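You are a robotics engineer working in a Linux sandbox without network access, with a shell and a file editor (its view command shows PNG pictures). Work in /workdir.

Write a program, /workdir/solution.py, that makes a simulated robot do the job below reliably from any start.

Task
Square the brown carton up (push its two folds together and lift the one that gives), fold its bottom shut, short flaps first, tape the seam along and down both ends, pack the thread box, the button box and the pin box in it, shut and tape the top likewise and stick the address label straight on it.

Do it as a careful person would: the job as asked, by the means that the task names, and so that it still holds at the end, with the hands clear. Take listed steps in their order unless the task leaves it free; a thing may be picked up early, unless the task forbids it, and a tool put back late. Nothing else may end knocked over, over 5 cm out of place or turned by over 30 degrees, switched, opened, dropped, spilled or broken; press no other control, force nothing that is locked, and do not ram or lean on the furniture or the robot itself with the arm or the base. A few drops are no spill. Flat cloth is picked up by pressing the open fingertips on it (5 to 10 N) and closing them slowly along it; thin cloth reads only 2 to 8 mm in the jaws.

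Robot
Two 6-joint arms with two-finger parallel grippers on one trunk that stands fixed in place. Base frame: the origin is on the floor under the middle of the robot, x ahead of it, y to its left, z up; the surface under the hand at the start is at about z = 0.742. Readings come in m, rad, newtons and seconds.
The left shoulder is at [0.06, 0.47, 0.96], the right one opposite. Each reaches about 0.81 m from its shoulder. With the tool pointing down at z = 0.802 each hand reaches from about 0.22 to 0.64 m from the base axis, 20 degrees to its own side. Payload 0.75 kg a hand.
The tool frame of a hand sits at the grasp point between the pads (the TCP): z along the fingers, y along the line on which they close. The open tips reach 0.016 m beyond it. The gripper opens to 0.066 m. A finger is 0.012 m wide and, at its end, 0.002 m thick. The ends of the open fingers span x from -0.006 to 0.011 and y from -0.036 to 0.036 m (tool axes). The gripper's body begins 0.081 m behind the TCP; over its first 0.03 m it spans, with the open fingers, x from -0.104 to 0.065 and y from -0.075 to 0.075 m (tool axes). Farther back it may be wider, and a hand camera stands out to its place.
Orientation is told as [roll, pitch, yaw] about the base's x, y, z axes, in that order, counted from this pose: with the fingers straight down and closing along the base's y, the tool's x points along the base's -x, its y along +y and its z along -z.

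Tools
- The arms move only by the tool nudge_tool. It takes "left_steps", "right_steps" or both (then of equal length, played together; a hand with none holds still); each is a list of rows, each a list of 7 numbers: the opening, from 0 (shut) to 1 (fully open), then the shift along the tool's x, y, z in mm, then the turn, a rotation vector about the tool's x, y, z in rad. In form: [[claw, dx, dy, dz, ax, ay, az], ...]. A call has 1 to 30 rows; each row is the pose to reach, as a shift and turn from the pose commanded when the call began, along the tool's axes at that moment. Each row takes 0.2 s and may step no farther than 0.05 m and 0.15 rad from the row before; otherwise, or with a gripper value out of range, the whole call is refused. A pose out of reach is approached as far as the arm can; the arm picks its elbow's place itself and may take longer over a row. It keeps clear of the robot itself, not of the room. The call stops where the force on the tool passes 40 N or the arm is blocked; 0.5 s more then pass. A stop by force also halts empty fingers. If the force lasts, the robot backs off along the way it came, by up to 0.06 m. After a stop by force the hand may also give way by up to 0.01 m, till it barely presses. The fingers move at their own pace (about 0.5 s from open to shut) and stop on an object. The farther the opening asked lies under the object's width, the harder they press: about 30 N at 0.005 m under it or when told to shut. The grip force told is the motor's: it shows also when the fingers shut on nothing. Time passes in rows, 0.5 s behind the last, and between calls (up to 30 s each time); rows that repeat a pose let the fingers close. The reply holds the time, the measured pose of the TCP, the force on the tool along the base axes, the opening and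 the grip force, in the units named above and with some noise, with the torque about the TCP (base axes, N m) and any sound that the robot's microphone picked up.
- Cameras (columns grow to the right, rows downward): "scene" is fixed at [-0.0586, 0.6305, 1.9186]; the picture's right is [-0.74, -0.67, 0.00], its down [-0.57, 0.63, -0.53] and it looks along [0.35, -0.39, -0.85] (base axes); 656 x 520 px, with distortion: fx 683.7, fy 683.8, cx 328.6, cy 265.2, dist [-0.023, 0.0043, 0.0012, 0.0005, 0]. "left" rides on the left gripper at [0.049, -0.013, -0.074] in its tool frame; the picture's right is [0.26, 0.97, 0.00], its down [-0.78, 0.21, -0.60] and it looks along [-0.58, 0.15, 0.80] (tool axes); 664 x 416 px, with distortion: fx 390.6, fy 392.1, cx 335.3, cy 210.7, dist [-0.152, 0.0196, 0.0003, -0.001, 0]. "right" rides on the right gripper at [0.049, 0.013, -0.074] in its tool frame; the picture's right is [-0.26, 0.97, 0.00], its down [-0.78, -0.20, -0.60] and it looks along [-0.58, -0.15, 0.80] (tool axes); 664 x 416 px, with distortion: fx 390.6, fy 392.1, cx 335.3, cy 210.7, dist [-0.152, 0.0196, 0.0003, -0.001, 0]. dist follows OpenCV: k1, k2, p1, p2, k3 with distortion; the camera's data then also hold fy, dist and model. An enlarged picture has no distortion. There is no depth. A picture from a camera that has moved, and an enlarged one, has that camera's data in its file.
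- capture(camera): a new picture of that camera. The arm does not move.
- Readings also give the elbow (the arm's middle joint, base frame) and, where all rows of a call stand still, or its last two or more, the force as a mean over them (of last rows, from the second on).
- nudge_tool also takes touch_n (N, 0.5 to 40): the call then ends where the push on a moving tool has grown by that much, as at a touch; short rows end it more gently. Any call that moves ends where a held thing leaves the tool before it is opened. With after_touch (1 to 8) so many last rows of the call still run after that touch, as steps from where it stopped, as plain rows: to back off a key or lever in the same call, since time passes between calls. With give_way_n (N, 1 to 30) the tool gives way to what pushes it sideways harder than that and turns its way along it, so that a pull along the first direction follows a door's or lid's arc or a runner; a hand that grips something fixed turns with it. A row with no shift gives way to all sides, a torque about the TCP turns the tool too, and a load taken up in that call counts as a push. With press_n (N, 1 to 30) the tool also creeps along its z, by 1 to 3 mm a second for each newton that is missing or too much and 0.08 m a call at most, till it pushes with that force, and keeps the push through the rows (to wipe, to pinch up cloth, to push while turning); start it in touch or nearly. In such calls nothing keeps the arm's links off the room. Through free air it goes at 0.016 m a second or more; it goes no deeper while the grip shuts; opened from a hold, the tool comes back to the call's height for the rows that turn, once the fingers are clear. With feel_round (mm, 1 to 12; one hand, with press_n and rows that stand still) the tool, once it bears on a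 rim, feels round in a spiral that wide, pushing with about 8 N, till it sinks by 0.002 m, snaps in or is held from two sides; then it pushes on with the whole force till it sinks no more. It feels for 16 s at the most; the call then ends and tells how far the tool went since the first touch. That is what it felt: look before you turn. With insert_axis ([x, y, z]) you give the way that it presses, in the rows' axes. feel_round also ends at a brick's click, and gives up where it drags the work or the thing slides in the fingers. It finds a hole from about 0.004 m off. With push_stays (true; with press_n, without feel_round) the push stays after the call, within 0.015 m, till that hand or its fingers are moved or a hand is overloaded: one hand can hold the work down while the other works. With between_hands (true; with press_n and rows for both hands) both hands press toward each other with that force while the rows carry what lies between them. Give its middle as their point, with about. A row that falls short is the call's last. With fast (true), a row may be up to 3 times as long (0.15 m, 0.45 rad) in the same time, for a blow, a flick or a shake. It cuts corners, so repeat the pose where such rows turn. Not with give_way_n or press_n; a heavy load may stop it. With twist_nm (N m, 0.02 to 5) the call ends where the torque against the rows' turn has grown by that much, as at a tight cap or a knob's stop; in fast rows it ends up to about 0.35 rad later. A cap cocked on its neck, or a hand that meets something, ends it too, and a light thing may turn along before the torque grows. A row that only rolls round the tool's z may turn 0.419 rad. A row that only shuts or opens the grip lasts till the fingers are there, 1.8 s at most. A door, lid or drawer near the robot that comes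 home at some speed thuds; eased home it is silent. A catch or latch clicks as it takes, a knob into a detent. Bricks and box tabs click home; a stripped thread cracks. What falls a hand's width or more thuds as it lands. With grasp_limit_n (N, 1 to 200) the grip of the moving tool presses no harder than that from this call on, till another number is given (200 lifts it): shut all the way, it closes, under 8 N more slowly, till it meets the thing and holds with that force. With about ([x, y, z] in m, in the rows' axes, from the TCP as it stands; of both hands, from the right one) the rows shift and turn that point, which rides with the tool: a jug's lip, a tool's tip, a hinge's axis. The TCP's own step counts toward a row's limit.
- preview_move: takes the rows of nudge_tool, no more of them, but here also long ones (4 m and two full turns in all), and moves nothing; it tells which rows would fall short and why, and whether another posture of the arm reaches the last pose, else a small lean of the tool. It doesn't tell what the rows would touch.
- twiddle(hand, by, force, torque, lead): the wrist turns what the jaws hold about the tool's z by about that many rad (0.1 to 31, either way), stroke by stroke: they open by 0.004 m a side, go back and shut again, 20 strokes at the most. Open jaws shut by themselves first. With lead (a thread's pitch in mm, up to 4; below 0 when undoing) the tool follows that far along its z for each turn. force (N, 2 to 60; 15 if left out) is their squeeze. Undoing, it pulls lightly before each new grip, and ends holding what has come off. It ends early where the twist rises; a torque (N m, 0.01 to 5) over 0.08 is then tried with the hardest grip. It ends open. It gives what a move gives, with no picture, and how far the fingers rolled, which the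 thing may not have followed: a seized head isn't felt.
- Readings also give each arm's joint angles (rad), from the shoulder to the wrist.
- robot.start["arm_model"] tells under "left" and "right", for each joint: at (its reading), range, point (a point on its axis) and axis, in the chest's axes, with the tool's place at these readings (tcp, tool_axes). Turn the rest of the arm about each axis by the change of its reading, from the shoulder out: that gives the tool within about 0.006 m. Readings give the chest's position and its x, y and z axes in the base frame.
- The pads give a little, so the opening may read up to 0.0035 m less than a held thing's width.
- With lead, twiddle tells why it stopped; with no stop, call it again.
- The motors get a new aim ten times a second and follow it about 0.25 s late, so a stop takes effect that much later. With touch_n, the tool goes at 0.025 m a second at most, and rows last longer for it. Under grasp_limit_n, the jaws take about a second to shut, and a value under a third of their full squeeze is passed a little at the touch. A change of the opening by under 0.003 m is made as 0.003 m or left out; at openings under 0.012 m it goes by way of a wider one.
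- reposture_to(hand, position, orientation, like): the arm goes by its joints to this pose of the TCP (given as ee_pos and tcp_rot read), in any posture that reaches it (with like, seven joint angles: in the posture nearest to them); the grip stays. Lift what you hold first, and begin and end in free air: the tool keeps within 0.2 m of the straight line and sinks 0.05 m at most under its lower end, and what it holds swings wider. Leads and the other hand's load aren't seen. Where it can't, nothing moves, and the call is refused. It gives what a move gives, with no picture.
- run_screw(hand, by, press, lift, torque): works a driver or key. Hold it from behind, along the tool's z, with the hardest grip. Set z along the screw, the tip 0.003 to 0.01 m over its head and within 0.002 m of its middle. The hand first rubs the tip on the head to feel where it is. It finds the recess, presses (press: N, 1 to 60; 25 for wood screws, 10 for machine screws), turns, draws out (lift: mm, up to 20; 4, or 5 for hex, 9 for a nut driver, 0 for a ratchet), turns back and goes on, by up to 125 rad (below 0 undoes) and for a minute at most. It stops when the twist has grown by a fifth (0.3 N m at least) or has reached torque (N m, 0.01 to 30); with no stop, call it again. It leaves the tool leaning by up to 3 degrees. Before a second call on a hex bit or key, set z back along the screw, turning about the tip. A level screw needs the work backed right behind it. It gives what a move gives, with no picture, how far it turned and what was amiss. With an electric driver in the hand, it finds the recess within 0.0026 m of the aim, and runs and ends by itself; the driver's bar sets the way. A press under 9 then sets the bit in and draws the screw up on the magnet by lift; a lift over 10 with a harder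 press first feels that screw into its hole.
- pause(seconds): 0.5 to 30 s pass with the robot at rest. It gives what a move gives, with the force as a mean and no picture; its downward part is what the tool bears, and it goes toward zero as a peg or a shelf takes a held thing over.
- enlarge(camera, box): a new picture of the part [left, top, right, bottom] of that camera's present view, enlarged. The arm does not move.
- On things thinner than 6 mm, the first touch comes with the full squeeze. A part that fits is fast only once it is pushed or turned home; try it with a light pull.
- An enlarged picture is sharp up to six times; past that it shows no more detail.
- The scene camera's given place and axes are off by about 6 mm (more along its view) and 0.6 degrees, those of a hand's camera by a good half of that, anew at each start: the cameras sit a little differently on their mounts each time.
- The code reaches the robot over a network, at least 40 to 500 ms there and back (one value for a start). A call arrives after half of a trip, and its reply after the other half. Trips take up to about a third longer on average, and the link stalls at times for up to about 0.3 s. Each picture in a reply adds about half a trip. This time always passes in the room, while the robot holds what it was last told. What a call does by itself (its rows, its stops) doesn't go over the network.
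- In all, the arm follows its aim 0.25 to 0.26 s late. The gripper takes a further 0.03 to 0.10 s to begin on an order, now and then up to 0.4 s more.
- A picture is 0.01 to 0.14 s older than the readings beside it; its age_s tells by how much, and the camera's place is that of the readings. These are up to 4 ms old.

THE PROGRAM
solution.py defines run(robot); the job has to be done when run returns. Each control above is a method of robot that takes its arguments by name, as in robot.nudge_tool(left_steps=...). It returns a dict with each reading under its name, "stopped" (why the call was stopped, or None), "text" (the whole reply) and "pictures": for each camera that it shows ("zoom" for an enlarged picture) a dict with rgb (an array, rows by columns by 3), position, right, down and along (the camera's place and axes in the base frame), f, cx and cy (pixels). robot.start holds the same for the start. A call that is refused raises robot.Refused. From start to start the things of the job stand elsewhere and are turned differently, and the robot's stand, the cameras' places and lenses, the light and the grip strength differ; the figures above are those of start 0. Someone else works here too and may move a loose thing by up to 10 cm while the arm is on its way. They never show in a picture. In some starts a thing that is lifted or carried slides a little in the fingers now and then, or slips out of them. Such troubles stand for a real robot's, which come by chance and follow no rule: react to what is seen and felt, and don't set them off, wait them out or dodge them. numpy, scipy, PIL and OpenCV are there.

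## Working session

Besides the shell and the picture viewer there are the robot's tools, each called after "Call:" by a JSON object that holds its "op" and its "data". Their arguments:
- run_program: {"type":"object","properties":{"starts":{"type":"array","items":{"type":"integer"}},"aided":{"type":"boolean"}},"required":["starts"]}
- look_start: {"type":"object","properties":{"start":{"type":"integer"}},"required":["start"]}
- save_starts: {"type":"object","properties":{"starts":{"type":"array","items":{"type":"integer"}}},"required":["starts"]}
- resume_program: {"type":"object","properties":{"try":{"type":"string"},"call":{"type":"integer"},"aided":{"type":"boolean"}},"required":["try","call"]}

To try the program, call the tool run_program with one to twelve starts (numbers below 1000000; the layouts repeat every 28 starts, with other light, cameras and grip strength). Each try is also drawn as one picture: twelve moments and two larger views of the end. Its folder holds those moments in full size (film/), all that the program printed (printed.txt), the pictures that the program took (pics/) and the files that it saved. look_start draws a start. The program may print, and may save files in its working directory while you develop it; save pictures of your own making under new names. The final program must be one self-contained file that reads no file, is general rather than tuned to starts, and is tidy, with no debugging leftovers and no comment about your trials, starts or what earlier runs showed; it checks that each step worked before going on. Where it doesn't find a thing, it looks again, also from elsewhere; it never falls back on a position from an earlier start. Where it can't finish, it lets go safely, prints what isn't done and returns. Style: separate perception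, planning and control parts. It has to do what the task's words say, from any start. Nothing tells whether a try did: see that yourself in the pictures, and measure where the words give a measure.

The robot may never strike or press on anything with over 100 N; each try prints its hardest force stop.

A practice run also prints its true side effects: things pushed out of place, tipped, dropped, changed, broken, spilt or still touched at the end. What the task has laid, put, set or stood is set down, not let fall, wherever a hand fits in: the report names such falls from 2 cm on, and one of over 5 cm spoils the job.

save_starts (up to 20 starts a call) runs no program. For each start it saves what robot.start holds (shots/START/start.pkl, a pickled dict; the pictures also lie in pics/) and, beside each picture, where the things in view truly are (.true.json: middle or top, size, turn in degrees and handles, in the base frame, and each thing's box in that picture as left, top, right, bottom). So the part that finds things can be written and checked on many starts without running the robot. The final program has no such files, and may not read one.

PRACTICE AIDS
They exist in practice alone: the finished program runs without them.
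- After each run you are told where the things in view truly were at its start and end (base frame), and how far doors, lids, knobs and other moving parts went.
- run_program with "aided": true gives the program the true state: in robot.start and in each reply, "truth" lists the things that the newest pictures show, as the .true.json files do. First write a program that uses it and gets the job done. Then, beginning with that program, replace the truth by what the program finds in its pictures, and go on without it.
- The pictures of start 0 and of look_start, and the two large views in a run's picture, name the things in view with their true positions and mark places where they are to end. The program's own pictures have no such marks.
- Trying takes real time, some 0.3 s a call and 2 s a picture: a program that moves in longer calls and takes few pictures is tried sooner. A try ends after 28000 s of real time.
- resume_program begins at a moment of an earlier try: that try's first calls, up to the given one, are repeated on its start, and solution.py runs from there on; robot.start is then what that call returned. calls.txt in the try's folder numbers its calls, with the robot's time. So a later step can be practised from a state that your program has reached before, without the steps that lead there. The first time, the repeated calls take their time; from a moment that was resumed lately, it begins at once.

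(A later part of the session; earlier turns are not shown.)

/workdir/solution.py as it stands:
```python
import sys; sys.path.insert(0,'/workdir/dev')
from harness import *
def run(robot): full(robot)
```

```bash
cd /workdir; ls; ls -d runs/080* tries/080* 2>/dev/null; cat dev/S; cat dev/build.py; cat dev/harness.py
```

```text
bak
dev
pics
runs
shots
solution.py
src
start0
view
runs/080_start1
runs/080_start13
runs/080_start15
runs/080_start16
runs/080_start21
runs/080_start24
runs/080_start7
runs/080_start8
#!/bin/bash
# S RUN [grep -v extra]: compact summary of all starts of a run
for d in runs/$1_start*; do echo "== $(basename $d) $(grep CKPT $d/log.txt | tail -1)"; grep 'Trying\|TROUBLE\|!!\|thud\|Error\|REFUSED\|NOT\|DIVERGED\|MOVED\|WRONG\|label on' $d/log.txt | sed 's/np.float64//g; s/; the commanded pose is now the measured one//' | cut -c1-170 | tail -${2:-8}; done
"""concatenates src/*.py; 'load()' execs them with true file names"""
import glob,types,sys
def files(): return sorted(glob.glob('/workdir/src/*.py'))
def text(): return '\n\n\n'.join(open(f).read().strip('\n') for f in files())+'\n'
def load(name='sol'):
    m=types.ModuleType(name); sys.modules[name]=m
    for f in files(): exec(compile(open(f).read(),f,'exec'),m.__dict__)
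    return m
if __name__=='__main__': open('/workdir/solution.py','w').write(text())
"""dev wrapper: logs, stores every shot with truth, checkpoints. solution.py: from harness import *; def run(robot): play(robot,[steps],ckpt)"""
import sys,os,io,pickle,time,traceback; sys.path.insert(0,'/workdir/dev')
import build; sol=build.load()
from sol import *
np.set_printoptions(precision=4,suppress=True,linewidth=220)
LOG=None; G=dict(n=0,truth={},t0=time.time(),place=None)
def log(*a):
    global LOG
    LOG=LOG or open('log.txt','a',buffering=1); print(f"[{G['n']}]",*a,file=LOG)
sol.print=log
def shapes():
    d={k:v for k,v in vars(sol).items() if isinstance(v,Shape)}; d.update(BOX_SHAPES); return d
def dump(o,f):
    ids={id(v):k for k,v in shapes().items()}
    class P(pickle.Pickler):
        def persistent_id(s,x): return 'robot' if isinstance(x,Proxy) else ids.get(id(x)) if isinstance(x,Shape) else None
    P(f).dump(o)
def undump(f,robot=None):
    class U(pickle.Unpickler):
        def persistent_load(s,k): return robot if k=='robot' else shapes()[k]
    return U(f).load()
class Proxy:
    def __init__(s,r): s.r=r; s.start=r.start; s.Refused=r.Refused; G['truth']={t['name']:t for t in r.start.get('truth',[])}
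    def __getattr__(s,name):
        if name.startswith('__'): raise AttributeError(name)
        def f(**k):
            try: r=getattr(s.r,name)(**k)
            except s.Refused as e: log('REFUSED',name,str(e)[:150]); raise
            G['n']+=1
            if 'time_s' in r: G['last']=r
            if r.get('pictures'): G['seen']={t['name']:t for t in r.get('truth',[])}; G['truth'].update(G['seen'])
            if r.get('stopped') or 'out of reach' in r.get('text',''): log('!!',r.get('stopped') or [l for l in r['text'].split('\n') if 'out of reach' in l][0][:170])
            if r.get('heard'): log('heard',r['heard'])
            return r
        return f
_shoot=Workplace.shoot
def shoot(s,camera,box=None):
    sh=_shoot(s,camera,box); pic=dict(sh.picture); pic['rgb']=cv2.imencode('.png',pic['rgb'])[1]
    with open('shots.pkl','ab') as f: dump(dict(n=G['n'],shot=sh._replace(picture=pic),truth=G.get('seen',{}),things=dict(s.things),hands={h:s.arms[h].pose for h in SIDES}),f)
    return sh
Workplace.shoot=shoot
def load_shots(run):
    out=[]; f=open(f'/workdir/runs/{run}/shots.pkl','rb')
    while True:
        try: d=undump(f)
        except EOFError: return out
        out.append(d)
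def decoded(d): return d['shot']._replace(picture=dict(d['shot'].picture,rgb=cv2.imdecode(d['shot'].picture['rgb'],1)))
def save(place,name):
    with open(name+'.pkl','wb') as f: dump((G['n'],G['truth'],place),f)
    log('CKPT',name,f"t={G.get('last',{}).get('time_s',0):.0f} real={time.time()-G['t0']:.0f} cpu={time.process_time():.0f}")
def restore(path,robot=None):
    G['n'],G['truth'],place=undump(open(f'/workdir/runs/{path}.pkl','rb'),robot); return place
def show(place,tag='',*hs):
    o=tag
    for h in hs or SIDES:
        H=place.arms[h]; p,R=H.pose; o+=f" |{h[0]} {(p*1000).round().astype(int)} e{np.round((p-H.aim.p)*1000).astype(int)} r{np.round(np.degrees(rotvec(R@H.aim.R.T))).astype(int)} F{H.force.round().astype(int)} g{H.opening*1000:.0f}"
    log(o)
def play(robot,steps,ckpt=None):
    r=Proxy(robot); place=restore(ckpt,r) if ckpt else Workplace(r); G['place']=place
    if ckpt:
        was=[place.arms[h].read[0] for h in SIDES]; place.arms._note(robot.start)
        if max(norm(place.arms[h].read[0]-w) for h,w in zip(SIDES,was))>.012: log('REPLAY DIVERGED'); return
    for i,s in enumerate(steps):
        try: s(place)
        except Trouble as e: log('TROUBLE',s.__name__,e,[f'{f.name}:{f.lineno}' for f in traceback.extract_tb(e.__traceback__)][1:]); save(place,'trouble'); return
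        except Exception: log(traceback.format_exc()[-1200:]); return
        save(place,G.get('names',{}).get(i,s.__name__))
def truth_things():
    import layouts; return layouts.from_truth(G['truth'])
def joints(tag=''):
    T=G.get('seen',{}); c=T.get('brown carton')
    log('   true',tag,' '.join(f"{''.join(w[0] if w!='back' else 'K' for w in n.split()[2:])}={t['now']:.0f}" for n,t in sorted(T.items()) if 'now' in t and 'carton' in n and abs(t['now'])>.9 and 'back wall' not in n),(c['centre'],c['yaw'],c['tilt']) if c else '')
def errors(place):
    T=G['truth']; o=''
    for k,n,off,da in ((CARTON,'brown carton',ZERO,0),(GUN,'blue tape gun',vec(.037,.0075,0),0),(FEEDER,'address label',ZERO,90),*((b,b,ZERO,0) for b in BOX_SIZES)):
        if k in place.things and n in T:
            t=place.things[k]; o+=f" {k.split()[0]} {((t.p-vec(*T[n]['centre'])-turn(Z,T[n]['yaw'])@off)*1000).round().astype(int)[:2]}{wrap(heading(t.R[:,0])-T[n]['yaw']-da,KINDS[k].period):.0f}"
    log('   errors',o)

def true_carton():
    T=G['truth']; W=[vec(*T[k]['centre']) for k in ('brown carton','brown carton back wall') if k in T]; return (np.mean(W,0).round(3),T['brown carton']['yaw'])
_track=sol.track
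def track(*a,**k):
    r=_track(*a,**k); joints(str(true_carton())); return r
sol.track=track
def named(name,f): g=lambda p:f(p); g.__name__=name; return g

def true_gun():
    t=G.get('seen',{}).get('blue tape gun'); return t
_roll=sol.roll
def roll(place,stages,hold=0):
    r=_roll(place,stages,hold); spy(place,stages[-1]); return r
sol.roll=roll
def spy(place,tag):
    c=place.things[CARTON]; H=place.arms[RIGHT]; o=''
    if G.get('spy'):
        place.shoot_closely(H.point(),.1); g=H.held.carried(HOME,H.pose); T=G['seen']
        if 'blue tape gun' in T: t=gun_truth(T['blue tape gun'],g.R); o=f"true {(c.R.T@(t.point(ROLLER)-c.top)*1000).round()} rot {np.degrees(rotvec(g.R.T@t.R)).round(1)} {T.get('brown carton',{}).get('centre')}"
    log('  roll',tag,'at',(c.R.T@(H.point()-c.top)*1000).round(),o,'F',(c.R.T@H.force).round(),'g',round(H.opening*1000,1),'q2',H.q[2].round(2))
_settle=Arms.settle
def settle(s,*sides,**k):
    n=G['n']; e0=[(s[h].point()-s[h].point(s[h].aim[:2]))*1000 for h in sides]; _settle(s,*sides,**k)
    if G.get('spy'): log('  settle',G['n']-n,[(a.round(),((s[h].point()-s[h].point(s[h].aim[:2]))*1000).round()) for a,h in zip(e0,sides)])
Arms.settle=settle
def gun_truth(t,R):
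    c=vec(*t['centre']); h=vec(*t['handles'][0])-c
    def f(x):
        Q=rot(x)@R; g=Q[:,0]
        return np.r_[(Q@[-.094,-.0175,0]-h)/.001,(Q[2,2]-np.cos(np.radians(t['tilt'])))/.01,g@turn(Z,t['yaw'])[:,1]/.01,x/.5]
    Q=rot(least_squares(f,np.zeros(3)).x)@R; return Thing(GUN_SHAPE,c+Q@vec(.037,.0075,0),Q)
_send=Arms._send
def send(s,rows,options):
    before={h:s[h].read_q.copy() for h in rows}
    _send(s,rows,options)
    with open('moves.pkl','ab') as f:
        for h,row in rows.items():
            H=s[h]; qs=[nearest_form(posture(h,c.p,c.R),H.read_q) for c in row[-3:]]
            pickle.dump(dict(n=G['n'],side=h,sent=qs,read=H.read_q,before=before[h],rub=H.rubbing,load=H.load,centre=H.load_centre,push=H.aim.push,bias=H.bias,step=H.in_step,opt=bool(options),off=H.offsets,aim=H.aimed_q),f)
Arms._send=send

ALL=[named(f'{i}',s) for i,(s,_) in enumerate(STEPS)]
def full(robot,ckpt=None,upto=99): play(robot,ALL[int(ckpt.split('/')[1])+1 if ckpt else 0:upto],ckpt)
```

```bash
cd /workdir; cat src/90_run.py; cat src/84_close.py
```

```text
def recover(place):
    """After trouble: backs the hands off, and notes what they have lost."""
    for side in SIDES:
        hand = place.arms[side]
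        if hand.holding not in (None, LABEL) and hand.opening < 0.012:
            hand.let_go()
        place.withdraw(side)


def persist(place, step, done, look_again, tries=6):
    """Repeats a step until it is seen to be done."""
    reason, troubled = "it did not work", False
    for _ in range(tries):
        try:
            if troubled:
                recover(place)
                look_again(place)
                if done(place):
                    return
            troubled = False
            step(place)
            if done(place):
                return
        except Trouble as trouble:
            reason, troubled = trouble, True
            print(f"Trying again, as {trouble}.")
    raise Trouble(reason)


def look_for_carton(place):
    """Finds the carton again, flat or opened to any angle, and with its flaps as they are."""
    carton = place.things[CARTON]
    if abs(carton.R[2, 2]) > 0.5:
        covered = carton.joints[list(LONG_FLAPS)].min() > 30
        flaps = LONG_FLAPS if covered else LONG_FLAPS + SHORT_FLAPS
        inspect(place, loose=flaps if carton.is_rigid else (0, *flaps))
        return
    find_lost(place, BOX_SIZES)
    if carton.corner_angle > 50:
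        wish = closing_place(place, False)
        inspect(place, loose=(0,), guesses=[wish])
    else:
        place.things[CARTON] = carton.with_joints(0, max(carton.corner_angle, 8))
        inspect(place, loose=(0,))


def square_carton(place):
    rises = itertools.cycle(TIP_RISES)

    def step(place):
        if place.things[CARTON].corner_angle < 12:
            lay_out(place)
        square_up(place, dict(zip(SIDES, next(rises))))

    persist(place, step, lambda place: place.things[CARTON].corner_angle > 78, look_for_carton, 9)


def stand_carton(place):
    def step(place):
        if place.things[CARTON].corner_angle < 65:
            square_carton(place)
        stand_up(place)

    persist(place, step, lambda place: place.things[CARTON].R[2, 2] > 0.9, look_for_carton)


def bring_to_closing_place(place):
    """Draws the carton to where the hands can shut and tape it, unless they can where it is."""
    top = place.things[CARTON].is_rigid
    target = closing_place(place, top)

    def cost(carton):
        costs = (top_costs if top else bottom_costs)(carton, place.fixed(without=GUN))
        return standing_cost(carton, place.fixed(boxes=True), place.things["mat"]) + sum(costs)

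    def is_there(place):
        carton = place.things[CARTON]
        print("closing place", carton.centre.round(3), heading(carton.u), target.centre.round(3), heading(target.u), cost(carton), cost(target))
        return (norm(carton.centre - target.centre) + 0.15 * norm(carton.u - target.u) < 0.015
                or cost(carton) < cost(target) + 0.35)

    if not is_there(place):
        persist(place, lambda place: draw_along(place, target), is_there, look_for_carton)


def shut_flaps(place):
    for short, pair, angle in ((True, SHORT_FLAPS, 74), (False, LONG_FLAPS, 36)):
        def step(place):
            if place.things[CARTON].joints[UPPER + BACK] < 15:
                bring_to_closing_place(place)
            fold_flaps(place, short)

        persist(place, step, lambda place: place.things[CARTON].joints[list(pair)].min() > angle,
                look_for_carton)


def tape_up(place):
    hand = place.arms[RIGHT]

    def find_gun(place):
        find_lost(place, [GUN])
        if GUN in place.things:
            locate(place, GUN, gun_views(place))

    def return_gun(place):
        if hand.holding:
            persist(place, put_gun, lambda place: not hand.holding, find_gun)

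    def step(place):
        if not hand.holding:
            persist(place, take_gun, lambda place: hand.holding, find_gun, 8)
        if start_strip(place):
            run_strip(place)
            end_strip(place)
            return_gun(place)

    def look_again(place):
        return_gun(place)
        find_gun(place)
        look_for_carton(place)

    persist(place, step, lambda place: not hand.holding and tape_is_on(place), look_again, 5)


def turn_carton_over(place):
    persist(place, turn_over, lambda place: place.things[CARTON].is_rigid, inspect)


def pack_boxes(place):
    for name in PACKING:
        persist(place, lambda place: pack(place, name), lambda place: is_packed(place, name),
                inspect)


def stick_label(place):
    def step(place):
        if not place.arms[RIGHT].holding:
            take_label(place)
        if place.arms[RIGHT].holding:
            lay_label(place)

    persist(place, step, lambda place: LABEL in place.things, inspect)
    if not label_is_on(place):
        raise Trouble("the label does not lie straight on the carton")


def tidy_up(place):
    """Swings the gun back if it had to be swung to be reached, and takes the hands away."""
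    def lack(place):
        return wrap(place.gun_heading - heading(place.things[GUN].R[:, 0]))

    if place.gun_heading is not None and abs(lack(place)) > 15:
        persist(place, lambda place: swing_gun(place, lack(place)),
                lambda place: abs(lack(place)) < 15, lambda place: locate(place, GUN, scan(place)))
    for side in SIDES:
        place.rest(side, around(place.things[CARTON].top, 0.15))


def give_up(place):
    """Backs off and sets down what the hands hold."""
    recover(place)
    try:
        if place.arms[LEFT].holding:
            set_box_down(place, footprint(place.things[CARTON]))
        if place.arms[RIGHT].holding == GUN:
            put_gun(place)
        if place.arms[RIGHT].holding == LABEL:
            place.travel(RIGHT, next(label_grasps(place.things[FEEDER]))[0]._replace(grip=0.0))
            place.arms.grip(RIGHT, 1.0)
    except Trouble as trouble:
        print(f"A hand still holds something, as {trouble}.")


STEPS = ((calibrate, "finding the mat"), (survey, "finding the things"),
         (square_carton, "squaring the carton up"), (stand_carton, "standing it up"),
         (shut_flaps, "shutting its bottom"), (tape_up, "taping its bottom"),
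         (turn_carton_over, "turning it over"), (pack_boxes, "packing the boxes"),
         (bring_to_closing_place, "turning it round"), (shut_flaps, "shutting its top"),
         (tape_up, "taping its top"), (stick_label, "sticking the label on"),
         (tidy_up, "tidying up"))


def run(robot):
    place = Workplace(robot)
    for index, (step, _) in enumerate(STEPS):
        try:
            step(place)
        except Trouble as trouble:
            give_up(place)
            left = ", ".join(name for _, name in STEPS[index:])
            print(f"Stopped, as {trouble}. Not done: {left}.")
            return
def fold_flaps(place, short):
    """Folds a pair of the upper flaps farther than they are to stay, as they spring back."""
    arms, carton = place.arms, place.things[CARTON]
    fold, back = (SHORT_FOLD, SHORT_RETURN) if short else (LONG_FOLD, LONG_RETURN)
    paths, cost = folding_paths(carton, short, fold + back, place.fixed())
    print("fold", cost)
    place.take_places({side: path[0] for side, path in paths.items()})
    if carton_has_moved(place):
        return
    arms.settle(*SIDES)
    arms.move({side: path[1:len(fold)] for side, path in paths.items()}, step=0.01)
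    arms.wait(15)
    arms.move({side: path[len(fold):] for side, path in paths.items()}, step=0.02)
    pair = SHORT_FLAPS if short else LONG_FLAPS
    joints = carton.joints.copy()
    joints[list(pair)] = 85 if short else 52
    place.things[CARTON] = carton.at(joints=joints)
    inspect(place, loose=pair)


def note_gun(hand, gun):
    hand.hold(GUN, gun, GUN_BALLS)
    hand.load, hand.load_centre = GUN_MASS, hand.held.p
    hand.tool_point, hand.upright = hand.held.point(ROLLER), hand.held.R[:, 2]


def measure_gun(place, views):
    """Finds how the gun lies in the right hand; tells whether it is there at all."""
    hand = place.arms[RIGHT]
    if abs(hand.opening - HANDLE_WIDTH) > 0.006:
        return False
    expected = hand.held.carried(HOME, hand.pose)
    gun, fit = fit_held_gun(expected, hand.pose, views, list(place.things.values()))
    print("gun", round(float(fit), 2), (expected.R.T @ (gun.point(ROLLER) - expected.point(ROLLER)) * 1000).round(), np.degrees(rotvec(expected.R.T @ gun.R)).round())
    if fit > 0.3:
        note_gun(hand, gun)
    return fit > 0.3


def gun_views(place):
    return [place.view(RIGHT), place.close_view(place.things[GUN].point(GUN_GRASP), 0.22)]


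def swing_gun(place, angle):
    """Swings the gun about its roll, where it lies."""
    arms, gun = place.arms, place.things[GUN]
    above, *path = easiest(RIGHT, gun_swings(gun, angle), place.fixed(without=GUN))[0]
    place.take_places({RIGHT: above})
    if has_moved(place, GUN, gun_views(place)):
        return
    arms.settle(RIGHT)
    arms.move({RIGHT: path[:2]}, step=0.01, hold=1)
    arms.move({RIGHT: path[2:]}, step=0.008)
    place.things[GUN] = swung(gun, angle)
    locate(place, GUN, gun_views(place))


def take_gun(place):
    """Grips the gun by its handle; lifted, it swings down until it bears on the palm."""
    arms, hand, gun = place.arms, place.arms[RIGHT], place.things[GUN]
    angle = plan_gun_swing(gun, place.fixed(without=GUN))
    if angle:
        if place.gun_heading is None:
            place.gun_heading = heading(gun.R[:, 0])
        swing_gun(place, angle)
        return
    above, goal = easiest(RIGHT, gun_grasps(gun), place.fixed(without=GUN))[0]
    place.take_places({RIGHT: above})
    if has_moved(place, GUN, gun_views(place), 0.002):
        return
    arms.move({RIGHT: goal.by(0.025 * Z)})
    arms.settle(RIGHT)
    arms.move({RIGHT: goal}, step=0.01)
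    arms.grip(RIGHT, 0.0, hold=4, grasp_limit_n=200)
    if abs(hand.opening - HANDLE_WIDTH) > 0.006:
        raise Trouble("the fingers missed the handle of the gun")
    if place.gun_home is None:
        place.gun_grasp, place.gun_home = goal, gun
    del place.things[GUN]
    note_gun(hand, HANGING_GUN.carried(HOME, hand.pose))
    hand.tool_point, hand.load_centre = None, vec(0.05, 0, 0.03)
    arms.move({RIGHT: gun_lift(goal)}, step=0.005, restarts=1)
    note_gun(hand, hand.held.carried(HOME, hand.pose))


def put_gun(place):
    """Lays the gun down where it was taken from; it swings back as its roller meets the table."""
    arms, hand, goal = place.arms, place.arms[RIGHT], place.gun_grasp._replace(grip=0.0)
    low, high = gun_lift(goal)
    place.travel(RIGHT, high)
    hand.tool_point = None
    arms.move({RIGHT: low}, step=0.01)
    arms.move({RIGHT: goal}, step=0.005, restarts=1)
    hand.let_go()
    place.things[GUN], place.gun_home = place.gun_home, None
    arms.grip(RIGHT, 0.6)
    arms.shift(RIGHT, 0.08 * Z)
    locate(place, GUN, gun_views(place))


def bear_down(place, path, force):
    """Brings the left hand down along a path to the top of the carton, and keeps it pressed."""
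    arms, goal = place.arms, path[-1]
    arms.settle(LEFT)
    arms.move({LEFT: [goal.by(0.025 * Z), goal.by(push=-5 * Z), goal.by(push=-force * Z)]}, step=0.01)
    print("bear", (arms[LEFT].pose[0] - goal.p).round(4))
    if abs(arms[LEFT].pose[0][2] - goal.p[2]) > 0.008:
        raise Trouble("the left hand did not come to rest on the shut flaps")


def lift_off(place, side, height=0.06):
    aim = place.arms[side].aim
    place.arms.move({side: [aim.by(push=ZERO), aim.by(height * Z, push=ZERO)]})


def roll(place, stages, hold=0):
    """Takes the gun through stages of the taping; gives the sounds that it made."""
    arms, heard = place.arms, len(place.arms.sounds)
    arms.move({RIGHT: taping_path(place.things[CARTON], arms[RIGHT].held, stages)},
              step=0.006, spin=0.05, hold=hold, restarts=1)
    return arms.sounds[heard:]


def start_strip(place):
    """Rolls tape up the far end and on to the long flaps, which the left hand holds shut."""
    arms, hand, carton = place.arms, place.arms[RIGHT], place.things[CARTON]
    hold = easiest(LEFT, seam_holds(carton), place.fixed())[0]
    place.take_places({LEFT: hold[0], RIGHT: taping_path(carton, hand.held, TAPE_NEAR)[0]})
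    if carton_has_moved(place):
        return False
    bear_down(place, hold, 16)
    place.things[CARTON] = place.things[CARTON].with_joints(UPPER, 90, 90, 90, 90)
    if not measure_gun(place, [place.view(LEFT), place.close_view(hand.point() + 0.07 * Z, 0.2)]):
        raise Trouble("the gun is not in the hand as it should be")
    roll(place, TAPE_NEAR[1:])
    arms.settle(RIGHT, tolerance=0.003)
    roll(place, TAPE_UP, hold=2)
    for stages in (TAPE_OVER, TAPE_IN):
        roll(place, stages)
        arms.settle(RIGHT, tolerance=0.004)
    roll(place, TAPE_ON)
    return True


def run_strip(place):
    lift_off(place, LEFT)
    hold = easiest(LEFT, side_holds(place.things[CARTON]), place.fixed())[0]
    place.travel(LEFT, hold[0])
    bear_down(place, hold, 16)
    roll(place, TAPE_ALONG)


def end_strip(place):
    """Rolls the tape down the near end, and tilts the gun until its teeth cut it.

    Pressed on that end, the gun turns in the fingers and prises them open: the wider they are,
    the lower the roller is.
    """
    arms, hand = place.arms, place.arms[RIGHT]
    roll(place, TAPE_OFF)
    arms.settle(RIGHT, tolerance=0.004)
    opening, sunk = hand.opening, 0.0
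    for along, above, rise, inward, down in TAPE_PRESS:
        roll(place, [(along, above + sunk / 2, rise, inward, down)])
        sunk = np.interp(hand.opening - opening, (0, 0.0011, 0.0035), (0.004, 0.016, 0.03))
        print("prised", hand.opening - opening, sunk)
    above = min(sunk - TAPE_TAIL, -0.012)
    roll(place, [(along, above, rise, inward, down)])
    cut = any("snap" in roll(place, [(along, above, rise, inward, 0)]) for rise in (44, 52, 60, 68))
    roll(place, TAPE_AWAY[:2])
    lift_off(place, LEFT)
    place.rest(LEFT, around(place.things[CARTON].top, 0.15))
    roll(place, TAPE_AWAY[2:])
    print("cut", cut)


def tape_is_on(place):
    """Looks at the seam and both ends of the carton."""
    carton = place.things[CARTON]
    views = [place.look(side, carton.top + sign * 0.09 * carton.u, 0.06, -sign * carton.u - 1.2 * Z, 0.22)
             for side, sign in zip(SIDES, (-1, 1))]
    for side in SIDES:
        place.rest(side, around(carton.top, 0.15))
    views.insert(0, place.close_view(carton.centre, 0.2))
    if not track(place, views):
        views += inspect(place)
    marks = tape_marks(place.things[CARTON], views)
    print("tape", marks.round(2))
    return not (marks < 0.08).any()
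```

```bash
cd /workdir; ls runs/080_start8; sed -n '/CKPT 4/,$p' runs/080_start8/log.txt | cut -c1-200 | head -70
```

```text
0.pkl
1.pkl
2.pkl
3.pkl
4.pkl
calls.txt
film
film.png
log.txt
moves.pkl
pics
printed.txt
shots.pkl
solution.py
trouble.pkl
[222] CKPT 4 t=457 real=425 cpu=29
[225] recognise tape gun [ 0.724 -0.294  0.769] 85 [0.78]
[229] recognise tape gun [ 0.713 -0.29   0.769] 46 [0.9]
[232] recognise tape gun [ 0.714 -0.289  0.769] 46 [0.86]
[247] track [ 0.473 -0.074  0.861] -35 [89. 50. 97. 54. 88.] 0.89
[247]    true (array([ 0.473, -0.071,  0.861]), -34.0) Kbf=53 fbf=50 ftf=2 lbf=87 lw=90 rbf=88 rw=90 ([0.432, -0.13, 0.861], -34.0, 90)
[251] bear [-0.0019 -0.0027  0.0033]
[253] gun 0.65 [ 1. -1.  9.] [ 1. -1. -0.]
[254]   roll (0.124, -0.04, 78, 0, 0) at [120.  -0. -43.]  F [12. 21.  0.] g 21.8 q2 1.14
[256] heard rip
[256]   roll (0.109, -0.002, 78, -7, 0) at [103.   2.  -5.]  F [ -1. -18. -13.] g 22.3 q2 1.04
[257]   roll (0.111, 0.023, 77, -1, 0) at [97.  4. 21.]  F [ -8. -18. -14.] g 21.8 q2 0.92
[260]   roll (0.088, 0.021, 77, -1, 0) at [87.  2. 20.]  F [10. 24.  4.] g 21.8 q2 1.01
[261] heard rip, rip, rip
[261]   roll (0.035, 0.014, 77, -1, -12) at [46.  0. 15.]  F [ 6. 15. 11.] g 21.8 q2 1.14
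[265] bear [ 0.0006  0.0004 -0.0001]
[266] heard rip, rip, rip
[267] heard rip, rip, rip
[267]   roll (-0.104, 0.014, 45, -1, -10) at [-104.   -2.   13.]  F [  5. -10.  -1.] g 21.8 q2 1.21
[268]   roll (-0.119, -0.005, 28, 0, 0) at [-119.    1.   -5.]  F [ 10. -15.  -4.] g 21.8 q2 1.15
[269]   roll (-0.115, -0.007, 28, 2, -1) at [-117.    3.  -11.]  F [-16.  19.  -6.] g 21.8 q2 1.18
[269] prised 0.0 0.004
[270]   roll (-0.114, np.float64(-0.006999999999999999), 28, 3.5, -1) at [-115.    3.  -10.]  F [-13.  13.  -7.] g 21.8 q2 1.18
[270] prised 0.0 0.004
[271] heard rip
[271]   roll (-0.113, np.float64(-0.01), 28, 5, -1) at [-114.    4.  -12.]  F [-8.  4. -8.] g 21.8 q2 1.19
[271] prised 0.0 0.004
[272] heard rip
[272]   roll (-0.113, np.float64(-0.036000000000000004), 28, 5, -1) at [-113.    4.  -38.]  F [-7.  1.  1.] g 22.1 q2 1.22
[273] heard snap
[273]   roll (-0.113, np.float64(-0.036000000000000004), 44, 5, 0) at [-107.    1.  -37.]  F [-13.  17.  -6.] g 22.5 q2 1.3
[274]   roll (-0.13, 0.04, 58, 0, 0) at [-125.    1.   41.]  F [ -2.   3. -10.] g 22.5 q2 1.05
[278]   roll (-0.1, 0.065, 62, 0, 0) at [-93.   0.  66.]  F [-3.  6. -7.] g 22.5 q2 1.0
[278] cut True
[288] recognise tape gun [ 0.719 -0.294  0.769] 46 [0.85]
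[296] track [ 0.41  -0.35   0.861] -81 [89. 90. 90. 85. 90.] 0.14
[296]    true (array([0.303, 0.523, 0.8  ]), -12.0) Kbf=90 Ktf=1 fbf=90 lbf=90 ltf=1 lw=90 rbf=90 rw=90 ([0.341, 0.523, 0.74], -12.0, 33)
[301] track [ 0.411 -0.359  0.861] -82 [89. 90. 90. 85. 90.] 0.15
[301]    true (array([0.303, 0.523, 0.8  ]), -12.0)  ([0.341, 0.523, 0.74], -12.0, 33)
[306] track [ 0.411 -0.357  0.861] -81 [89. 90. 90. 85. 90.] 0.17
[306]    true (array([0.303, 0.523, 0.8  ]), -12.0)  ([0.341, 0.523, 0.74], -12.0, 33)
[312] track [ 0.431 -0.327  0.861] -6 [90. 90. 90. 90. 90.] 0.02
[312]    true (array([0.303, 0.523, 0.8  ]), -12.0)  ([0.341, 0.523, 0.74], -12.0, 33)
[312] Trying again, as the carton does not look as it should.
[320] recognise tape gun [ 0.719 -0.294  0.769] 45 [0.84]
[325] track [ 0.377 -0.367  0.861] 2 [126.  87.  90.  42.  90.] 0.09
[325]    true (array([0.303, 0.523, 0.8  ]), -12.0)  ([0.341, 0.523, 0.74], -12.0, 33)
[330] track [ 0.412 -0.368  0.861] -81 [89. 90. 88. 14. 90.] 0.28
[330]    true (array([0.303, 0.523, 0.8  ]), -12.0)  ([0.341, 0.523, 0.74], -12.0, 33)
[335] track [ 0.501 -0.381  0.861] 8 [ 4. 18. 87. 61. 90.] 0.08
[335]    true (array([0.303, 0.523, 0.8  ]), -12.0)  ([0.341, 0.523, 0.74], -12.0, 33)
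[335] Trying again, as the carton does not look as it should.
[343] recognise tape gun [ 0.719 -0.294  0.769] 45 [0.84]
[348] track [ 0.376 -0.368  0.861] 2 [127.  88.  90.  26.  90.] 0.09
[348]    true (array([0.303, 0.524, 0.8  ]), -12.0)  ([0.341, 0.524, 0.74], -12.0, 33)
[353] track [ 0.561 -0.315  0.861] 6 [93. 90. 90. 38. 90.] 0.2
[353]    true (array([0.303, 0.524, 0.8  ]), -12.0)  ([0.341, 0.524, 0.74], -12.0, 33)
[358] track [ 0.5   -0.38   0.861] 8 [ 5. 18. 86. 59. 90.] 0.08
[358]    true (array([0.303, 0.524, 0.8  ]), -12.0)  ([0.341, 0.524, 0.74], -12.0, 33)
[358] Trying again, as the carton does not look as it should.
[366] recognise tape gun [ 0.719 -0.294  0.769] 45 [0.85]
[371] track [ 0.377 -0.368  0.861] 2 [127.  87.  90.  34.  91.] 0.09
[371]    true (array([0.303, 0.524, 0.8  ]), -12.0)  ([0.341, 0.524, 0.74], -12.0, 33)
[376] track [ 0.41  -0.353  0.861] -81 [92. 86. 90.  5. 90.] 0.24
[376]    true (array([0.303, 0.524, 0.8  ]), -12.0)  ([0.341, 0.524, 0.74], -12.0, 33)
[381] track [ 0.365 -0.423  0.861] -87 [ 23. -15.  90.  89.  90.] 0.12
[381]    true (array([0.303, 0.524, 0.8  ]), -12.0)  ([0.341, 0.524, 0.74], -12.0, 33)
[381] Trying again, as the carton does not look as it should.
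[389] recognise tape gun [ 0.719 -0.294  0.769] 45 [0.84]
[394] track [ 0.376 -0.367  0.861] 2 [127.  87.  90.  34.  90.] 0.08
```

```bash
cd /workdir; sed -n '270,292p' runs/080_start8/calls.txt | cut -c1-200; ls runs/080_start8/film; cat src/70_workplace.py
```

```text
270 549.9 s nudge_tool
271 550.7 s nudge_tool
272 552.4 s nudge_tool
273 555.0 s nudge_tool
274 559.2 s nudge_tool
275 561.0 s nudge_tool
276 565.0 s nudge_tool
277 569.0 s nudge_tool
278 571.4 s nudge_tool
279 575.0 s nudge_tool
280 578.4 s nudge_tool
281 581.8 s nudge_tool
282 585.0 s nudge_tool
283 586.8 s nudge_tool
284 591.4 s nudge_tool
285 592.8 s nudge_tool
286 594.0 s nudge_tool
287 594.0 s capture
288 594.2 s enlarge
289 600.0 s nudge_tool
290 600.1 s capture
291 602.2 s nudge_tool
292 602.3 s capture
00_0s.png
01_33s.png
02_63s.png
03_104s.png
04_131s.png
05_192s.png
06_241s.png
07_347s.png
08_434s.png
09_600s.png
10_707s.png
11_798s.png
class Workplace:
    """The arms, the cameras and what is known of the things on the table."""

    def __init__(self, robot):
        self.arms = Arms(robot)
        self.scene = {k: v for k, v in robot.start["pictures"]["scene"].items()}
        self.scene_eye = camera_pose(self.scene)[0]
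        self.calibration = None
        self.things = {}
        self.gun_grasp = self.gun_home = self.gun_heading = None
        self.stiffness = 1.0
        self.tumbled = set()
        self.fixtures = {"table": TABLE, "clutter": CLUTTER, "poster": backdrop(0.56)}

    def blocks(self, skip=()):
        return (STAND + [block for name, block in self.fixtures.items() if name not in skip]
                + [block for name, thing in self.things.items() if name not in skip
                   for block in thing.blocks()])

    def others(self, name):
        return [thing for other, thing in self.things.items() if other != name]

    def fixed(self, without=None, boxes=False):
        """What the hands must keep clear of wherever they work, the table aside."""
        return Obstacles(self.blocks(("table", "mat", CARTON, LABEL, without, *(() if boxes else BOX_SIZES))))

    def put_down(self, side):
        hand = self.arms[side]
        self.things[hand.holding] = hand.held.carried(HOME, hand.pose)
        hand.let_go()

    def obstacles(self, side, skip=()):
        other = self.arms[OTHER[side]]
        return Obstacles(self.blocks(skip),
                         Chain(other.side, other.q).balls(other.aim.grip, other.cargo))

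    def travel(self, side, goal, skip=(), room=0.025):
        self.arms.get_in_step(side)
        route = plan_route(self.arms[side], goal, self.obstacles(side, skip), room)
        self.arms.move({side: route}, step=0.04, spin=0.14)

    def withdraw(self, side):
        """Eases a hand off whatever it touches or pinches, and backs it away."""
        hand = self.arms[side]
        p, R = hand.pose
        grip = 0.0 if hand.holding else min(1.0, hand.opening / JAW + 0.2)
        steps = [p - 0.03 * R[:, 2] + 0.015 * Z, p - 0.05 * R[:, 2] + 0.04 * Z]
        for goal in [Goal(p, R, grip, ZERO)] + [
                Goal(point, within_reach(side, point, R, ZERO)) for point in steps]:
            try:
                self.arms.move({side: goal}, step=0.01, hold=1)
            except Trouble:
                pass

    def take_places(self, goals):
        """Takes hands to their goals, after moving an arm aside that is in the way of one."""
        for side, goal in goals.items():
            mine = Chain(side, posture(side, goal.p, goal.R)).balls(1.0, self.arms[side].cargo)
            if gap_between(mine, self.obstacles(side).balls) < 0.03:
                self.rest(OTHER[side], around(goal.p, 0.1))
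        for side, goal in goals.items():
            self.travel(side, goal)

    def rest(self, side, targets):
        self.travel(side, plan_rest(self.arms[side], targets, self.obstacles(side), self.scene_eye))

    def shoot(self, camera, box=None):
        if box is None:
            picture = self.arms.call("capture", camera=camera)["pictures"][camera]
        else:
            picture = self.arms.call("enlarge", camera=camera, box=box)["pictures"]["zoom"]
        centres, radii = zip(*(Chain(side, self.arms[side].q).silhouette(
            self.arms[side].opening / JAW) for side in SIDES))
        q = None if camera == "scene" else self.arms[camera].read_q
        return Shot(camera, picture, q, (np.vstack(centres), np.concatenate(radii)))

    def shoot_closely(self, point, radius):
        """An enlarged picture of the scene camera round a point, or the whole if that is off it."""
        position, axes = camera_pose(self.scene)
        x, y, depth = (point - position) @ axes
        centre = self.scene["f"] * vec(x, y) / depth + (self.scene["cx"], self.scene["cy"])
        half = max(self.scene["f"] * radius / depth, 45) * vec(1.2, 1)
        size = self.scene["rgb"].shape[1::-1]
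        low, high = np.clip(centre - half, 0, size), np.clip(centre + half, 0, size)
        if (high - low).min() < 40:
            return self.shoot("scene")
        return self.shoot("scene", [int(v) for v in (*low, *high)])

    def view(self, camera):
        return self.calibration.view(self.shoot(camera))

    def close_view(self, point, radius):
        return self.calibration.view(self.shoot_closely(point, radius))

    def look(self, side, point, radius, direction, distance=0.27):
        """Takes the hand's camera to a place from which it sees round a point; gives its view."""
        self.travel(side, plan_look(self.arms[side], around(point, radius), direction, distance,
                                    self.obstacles(side), self.scene_eye))
        return self.view(side)
```

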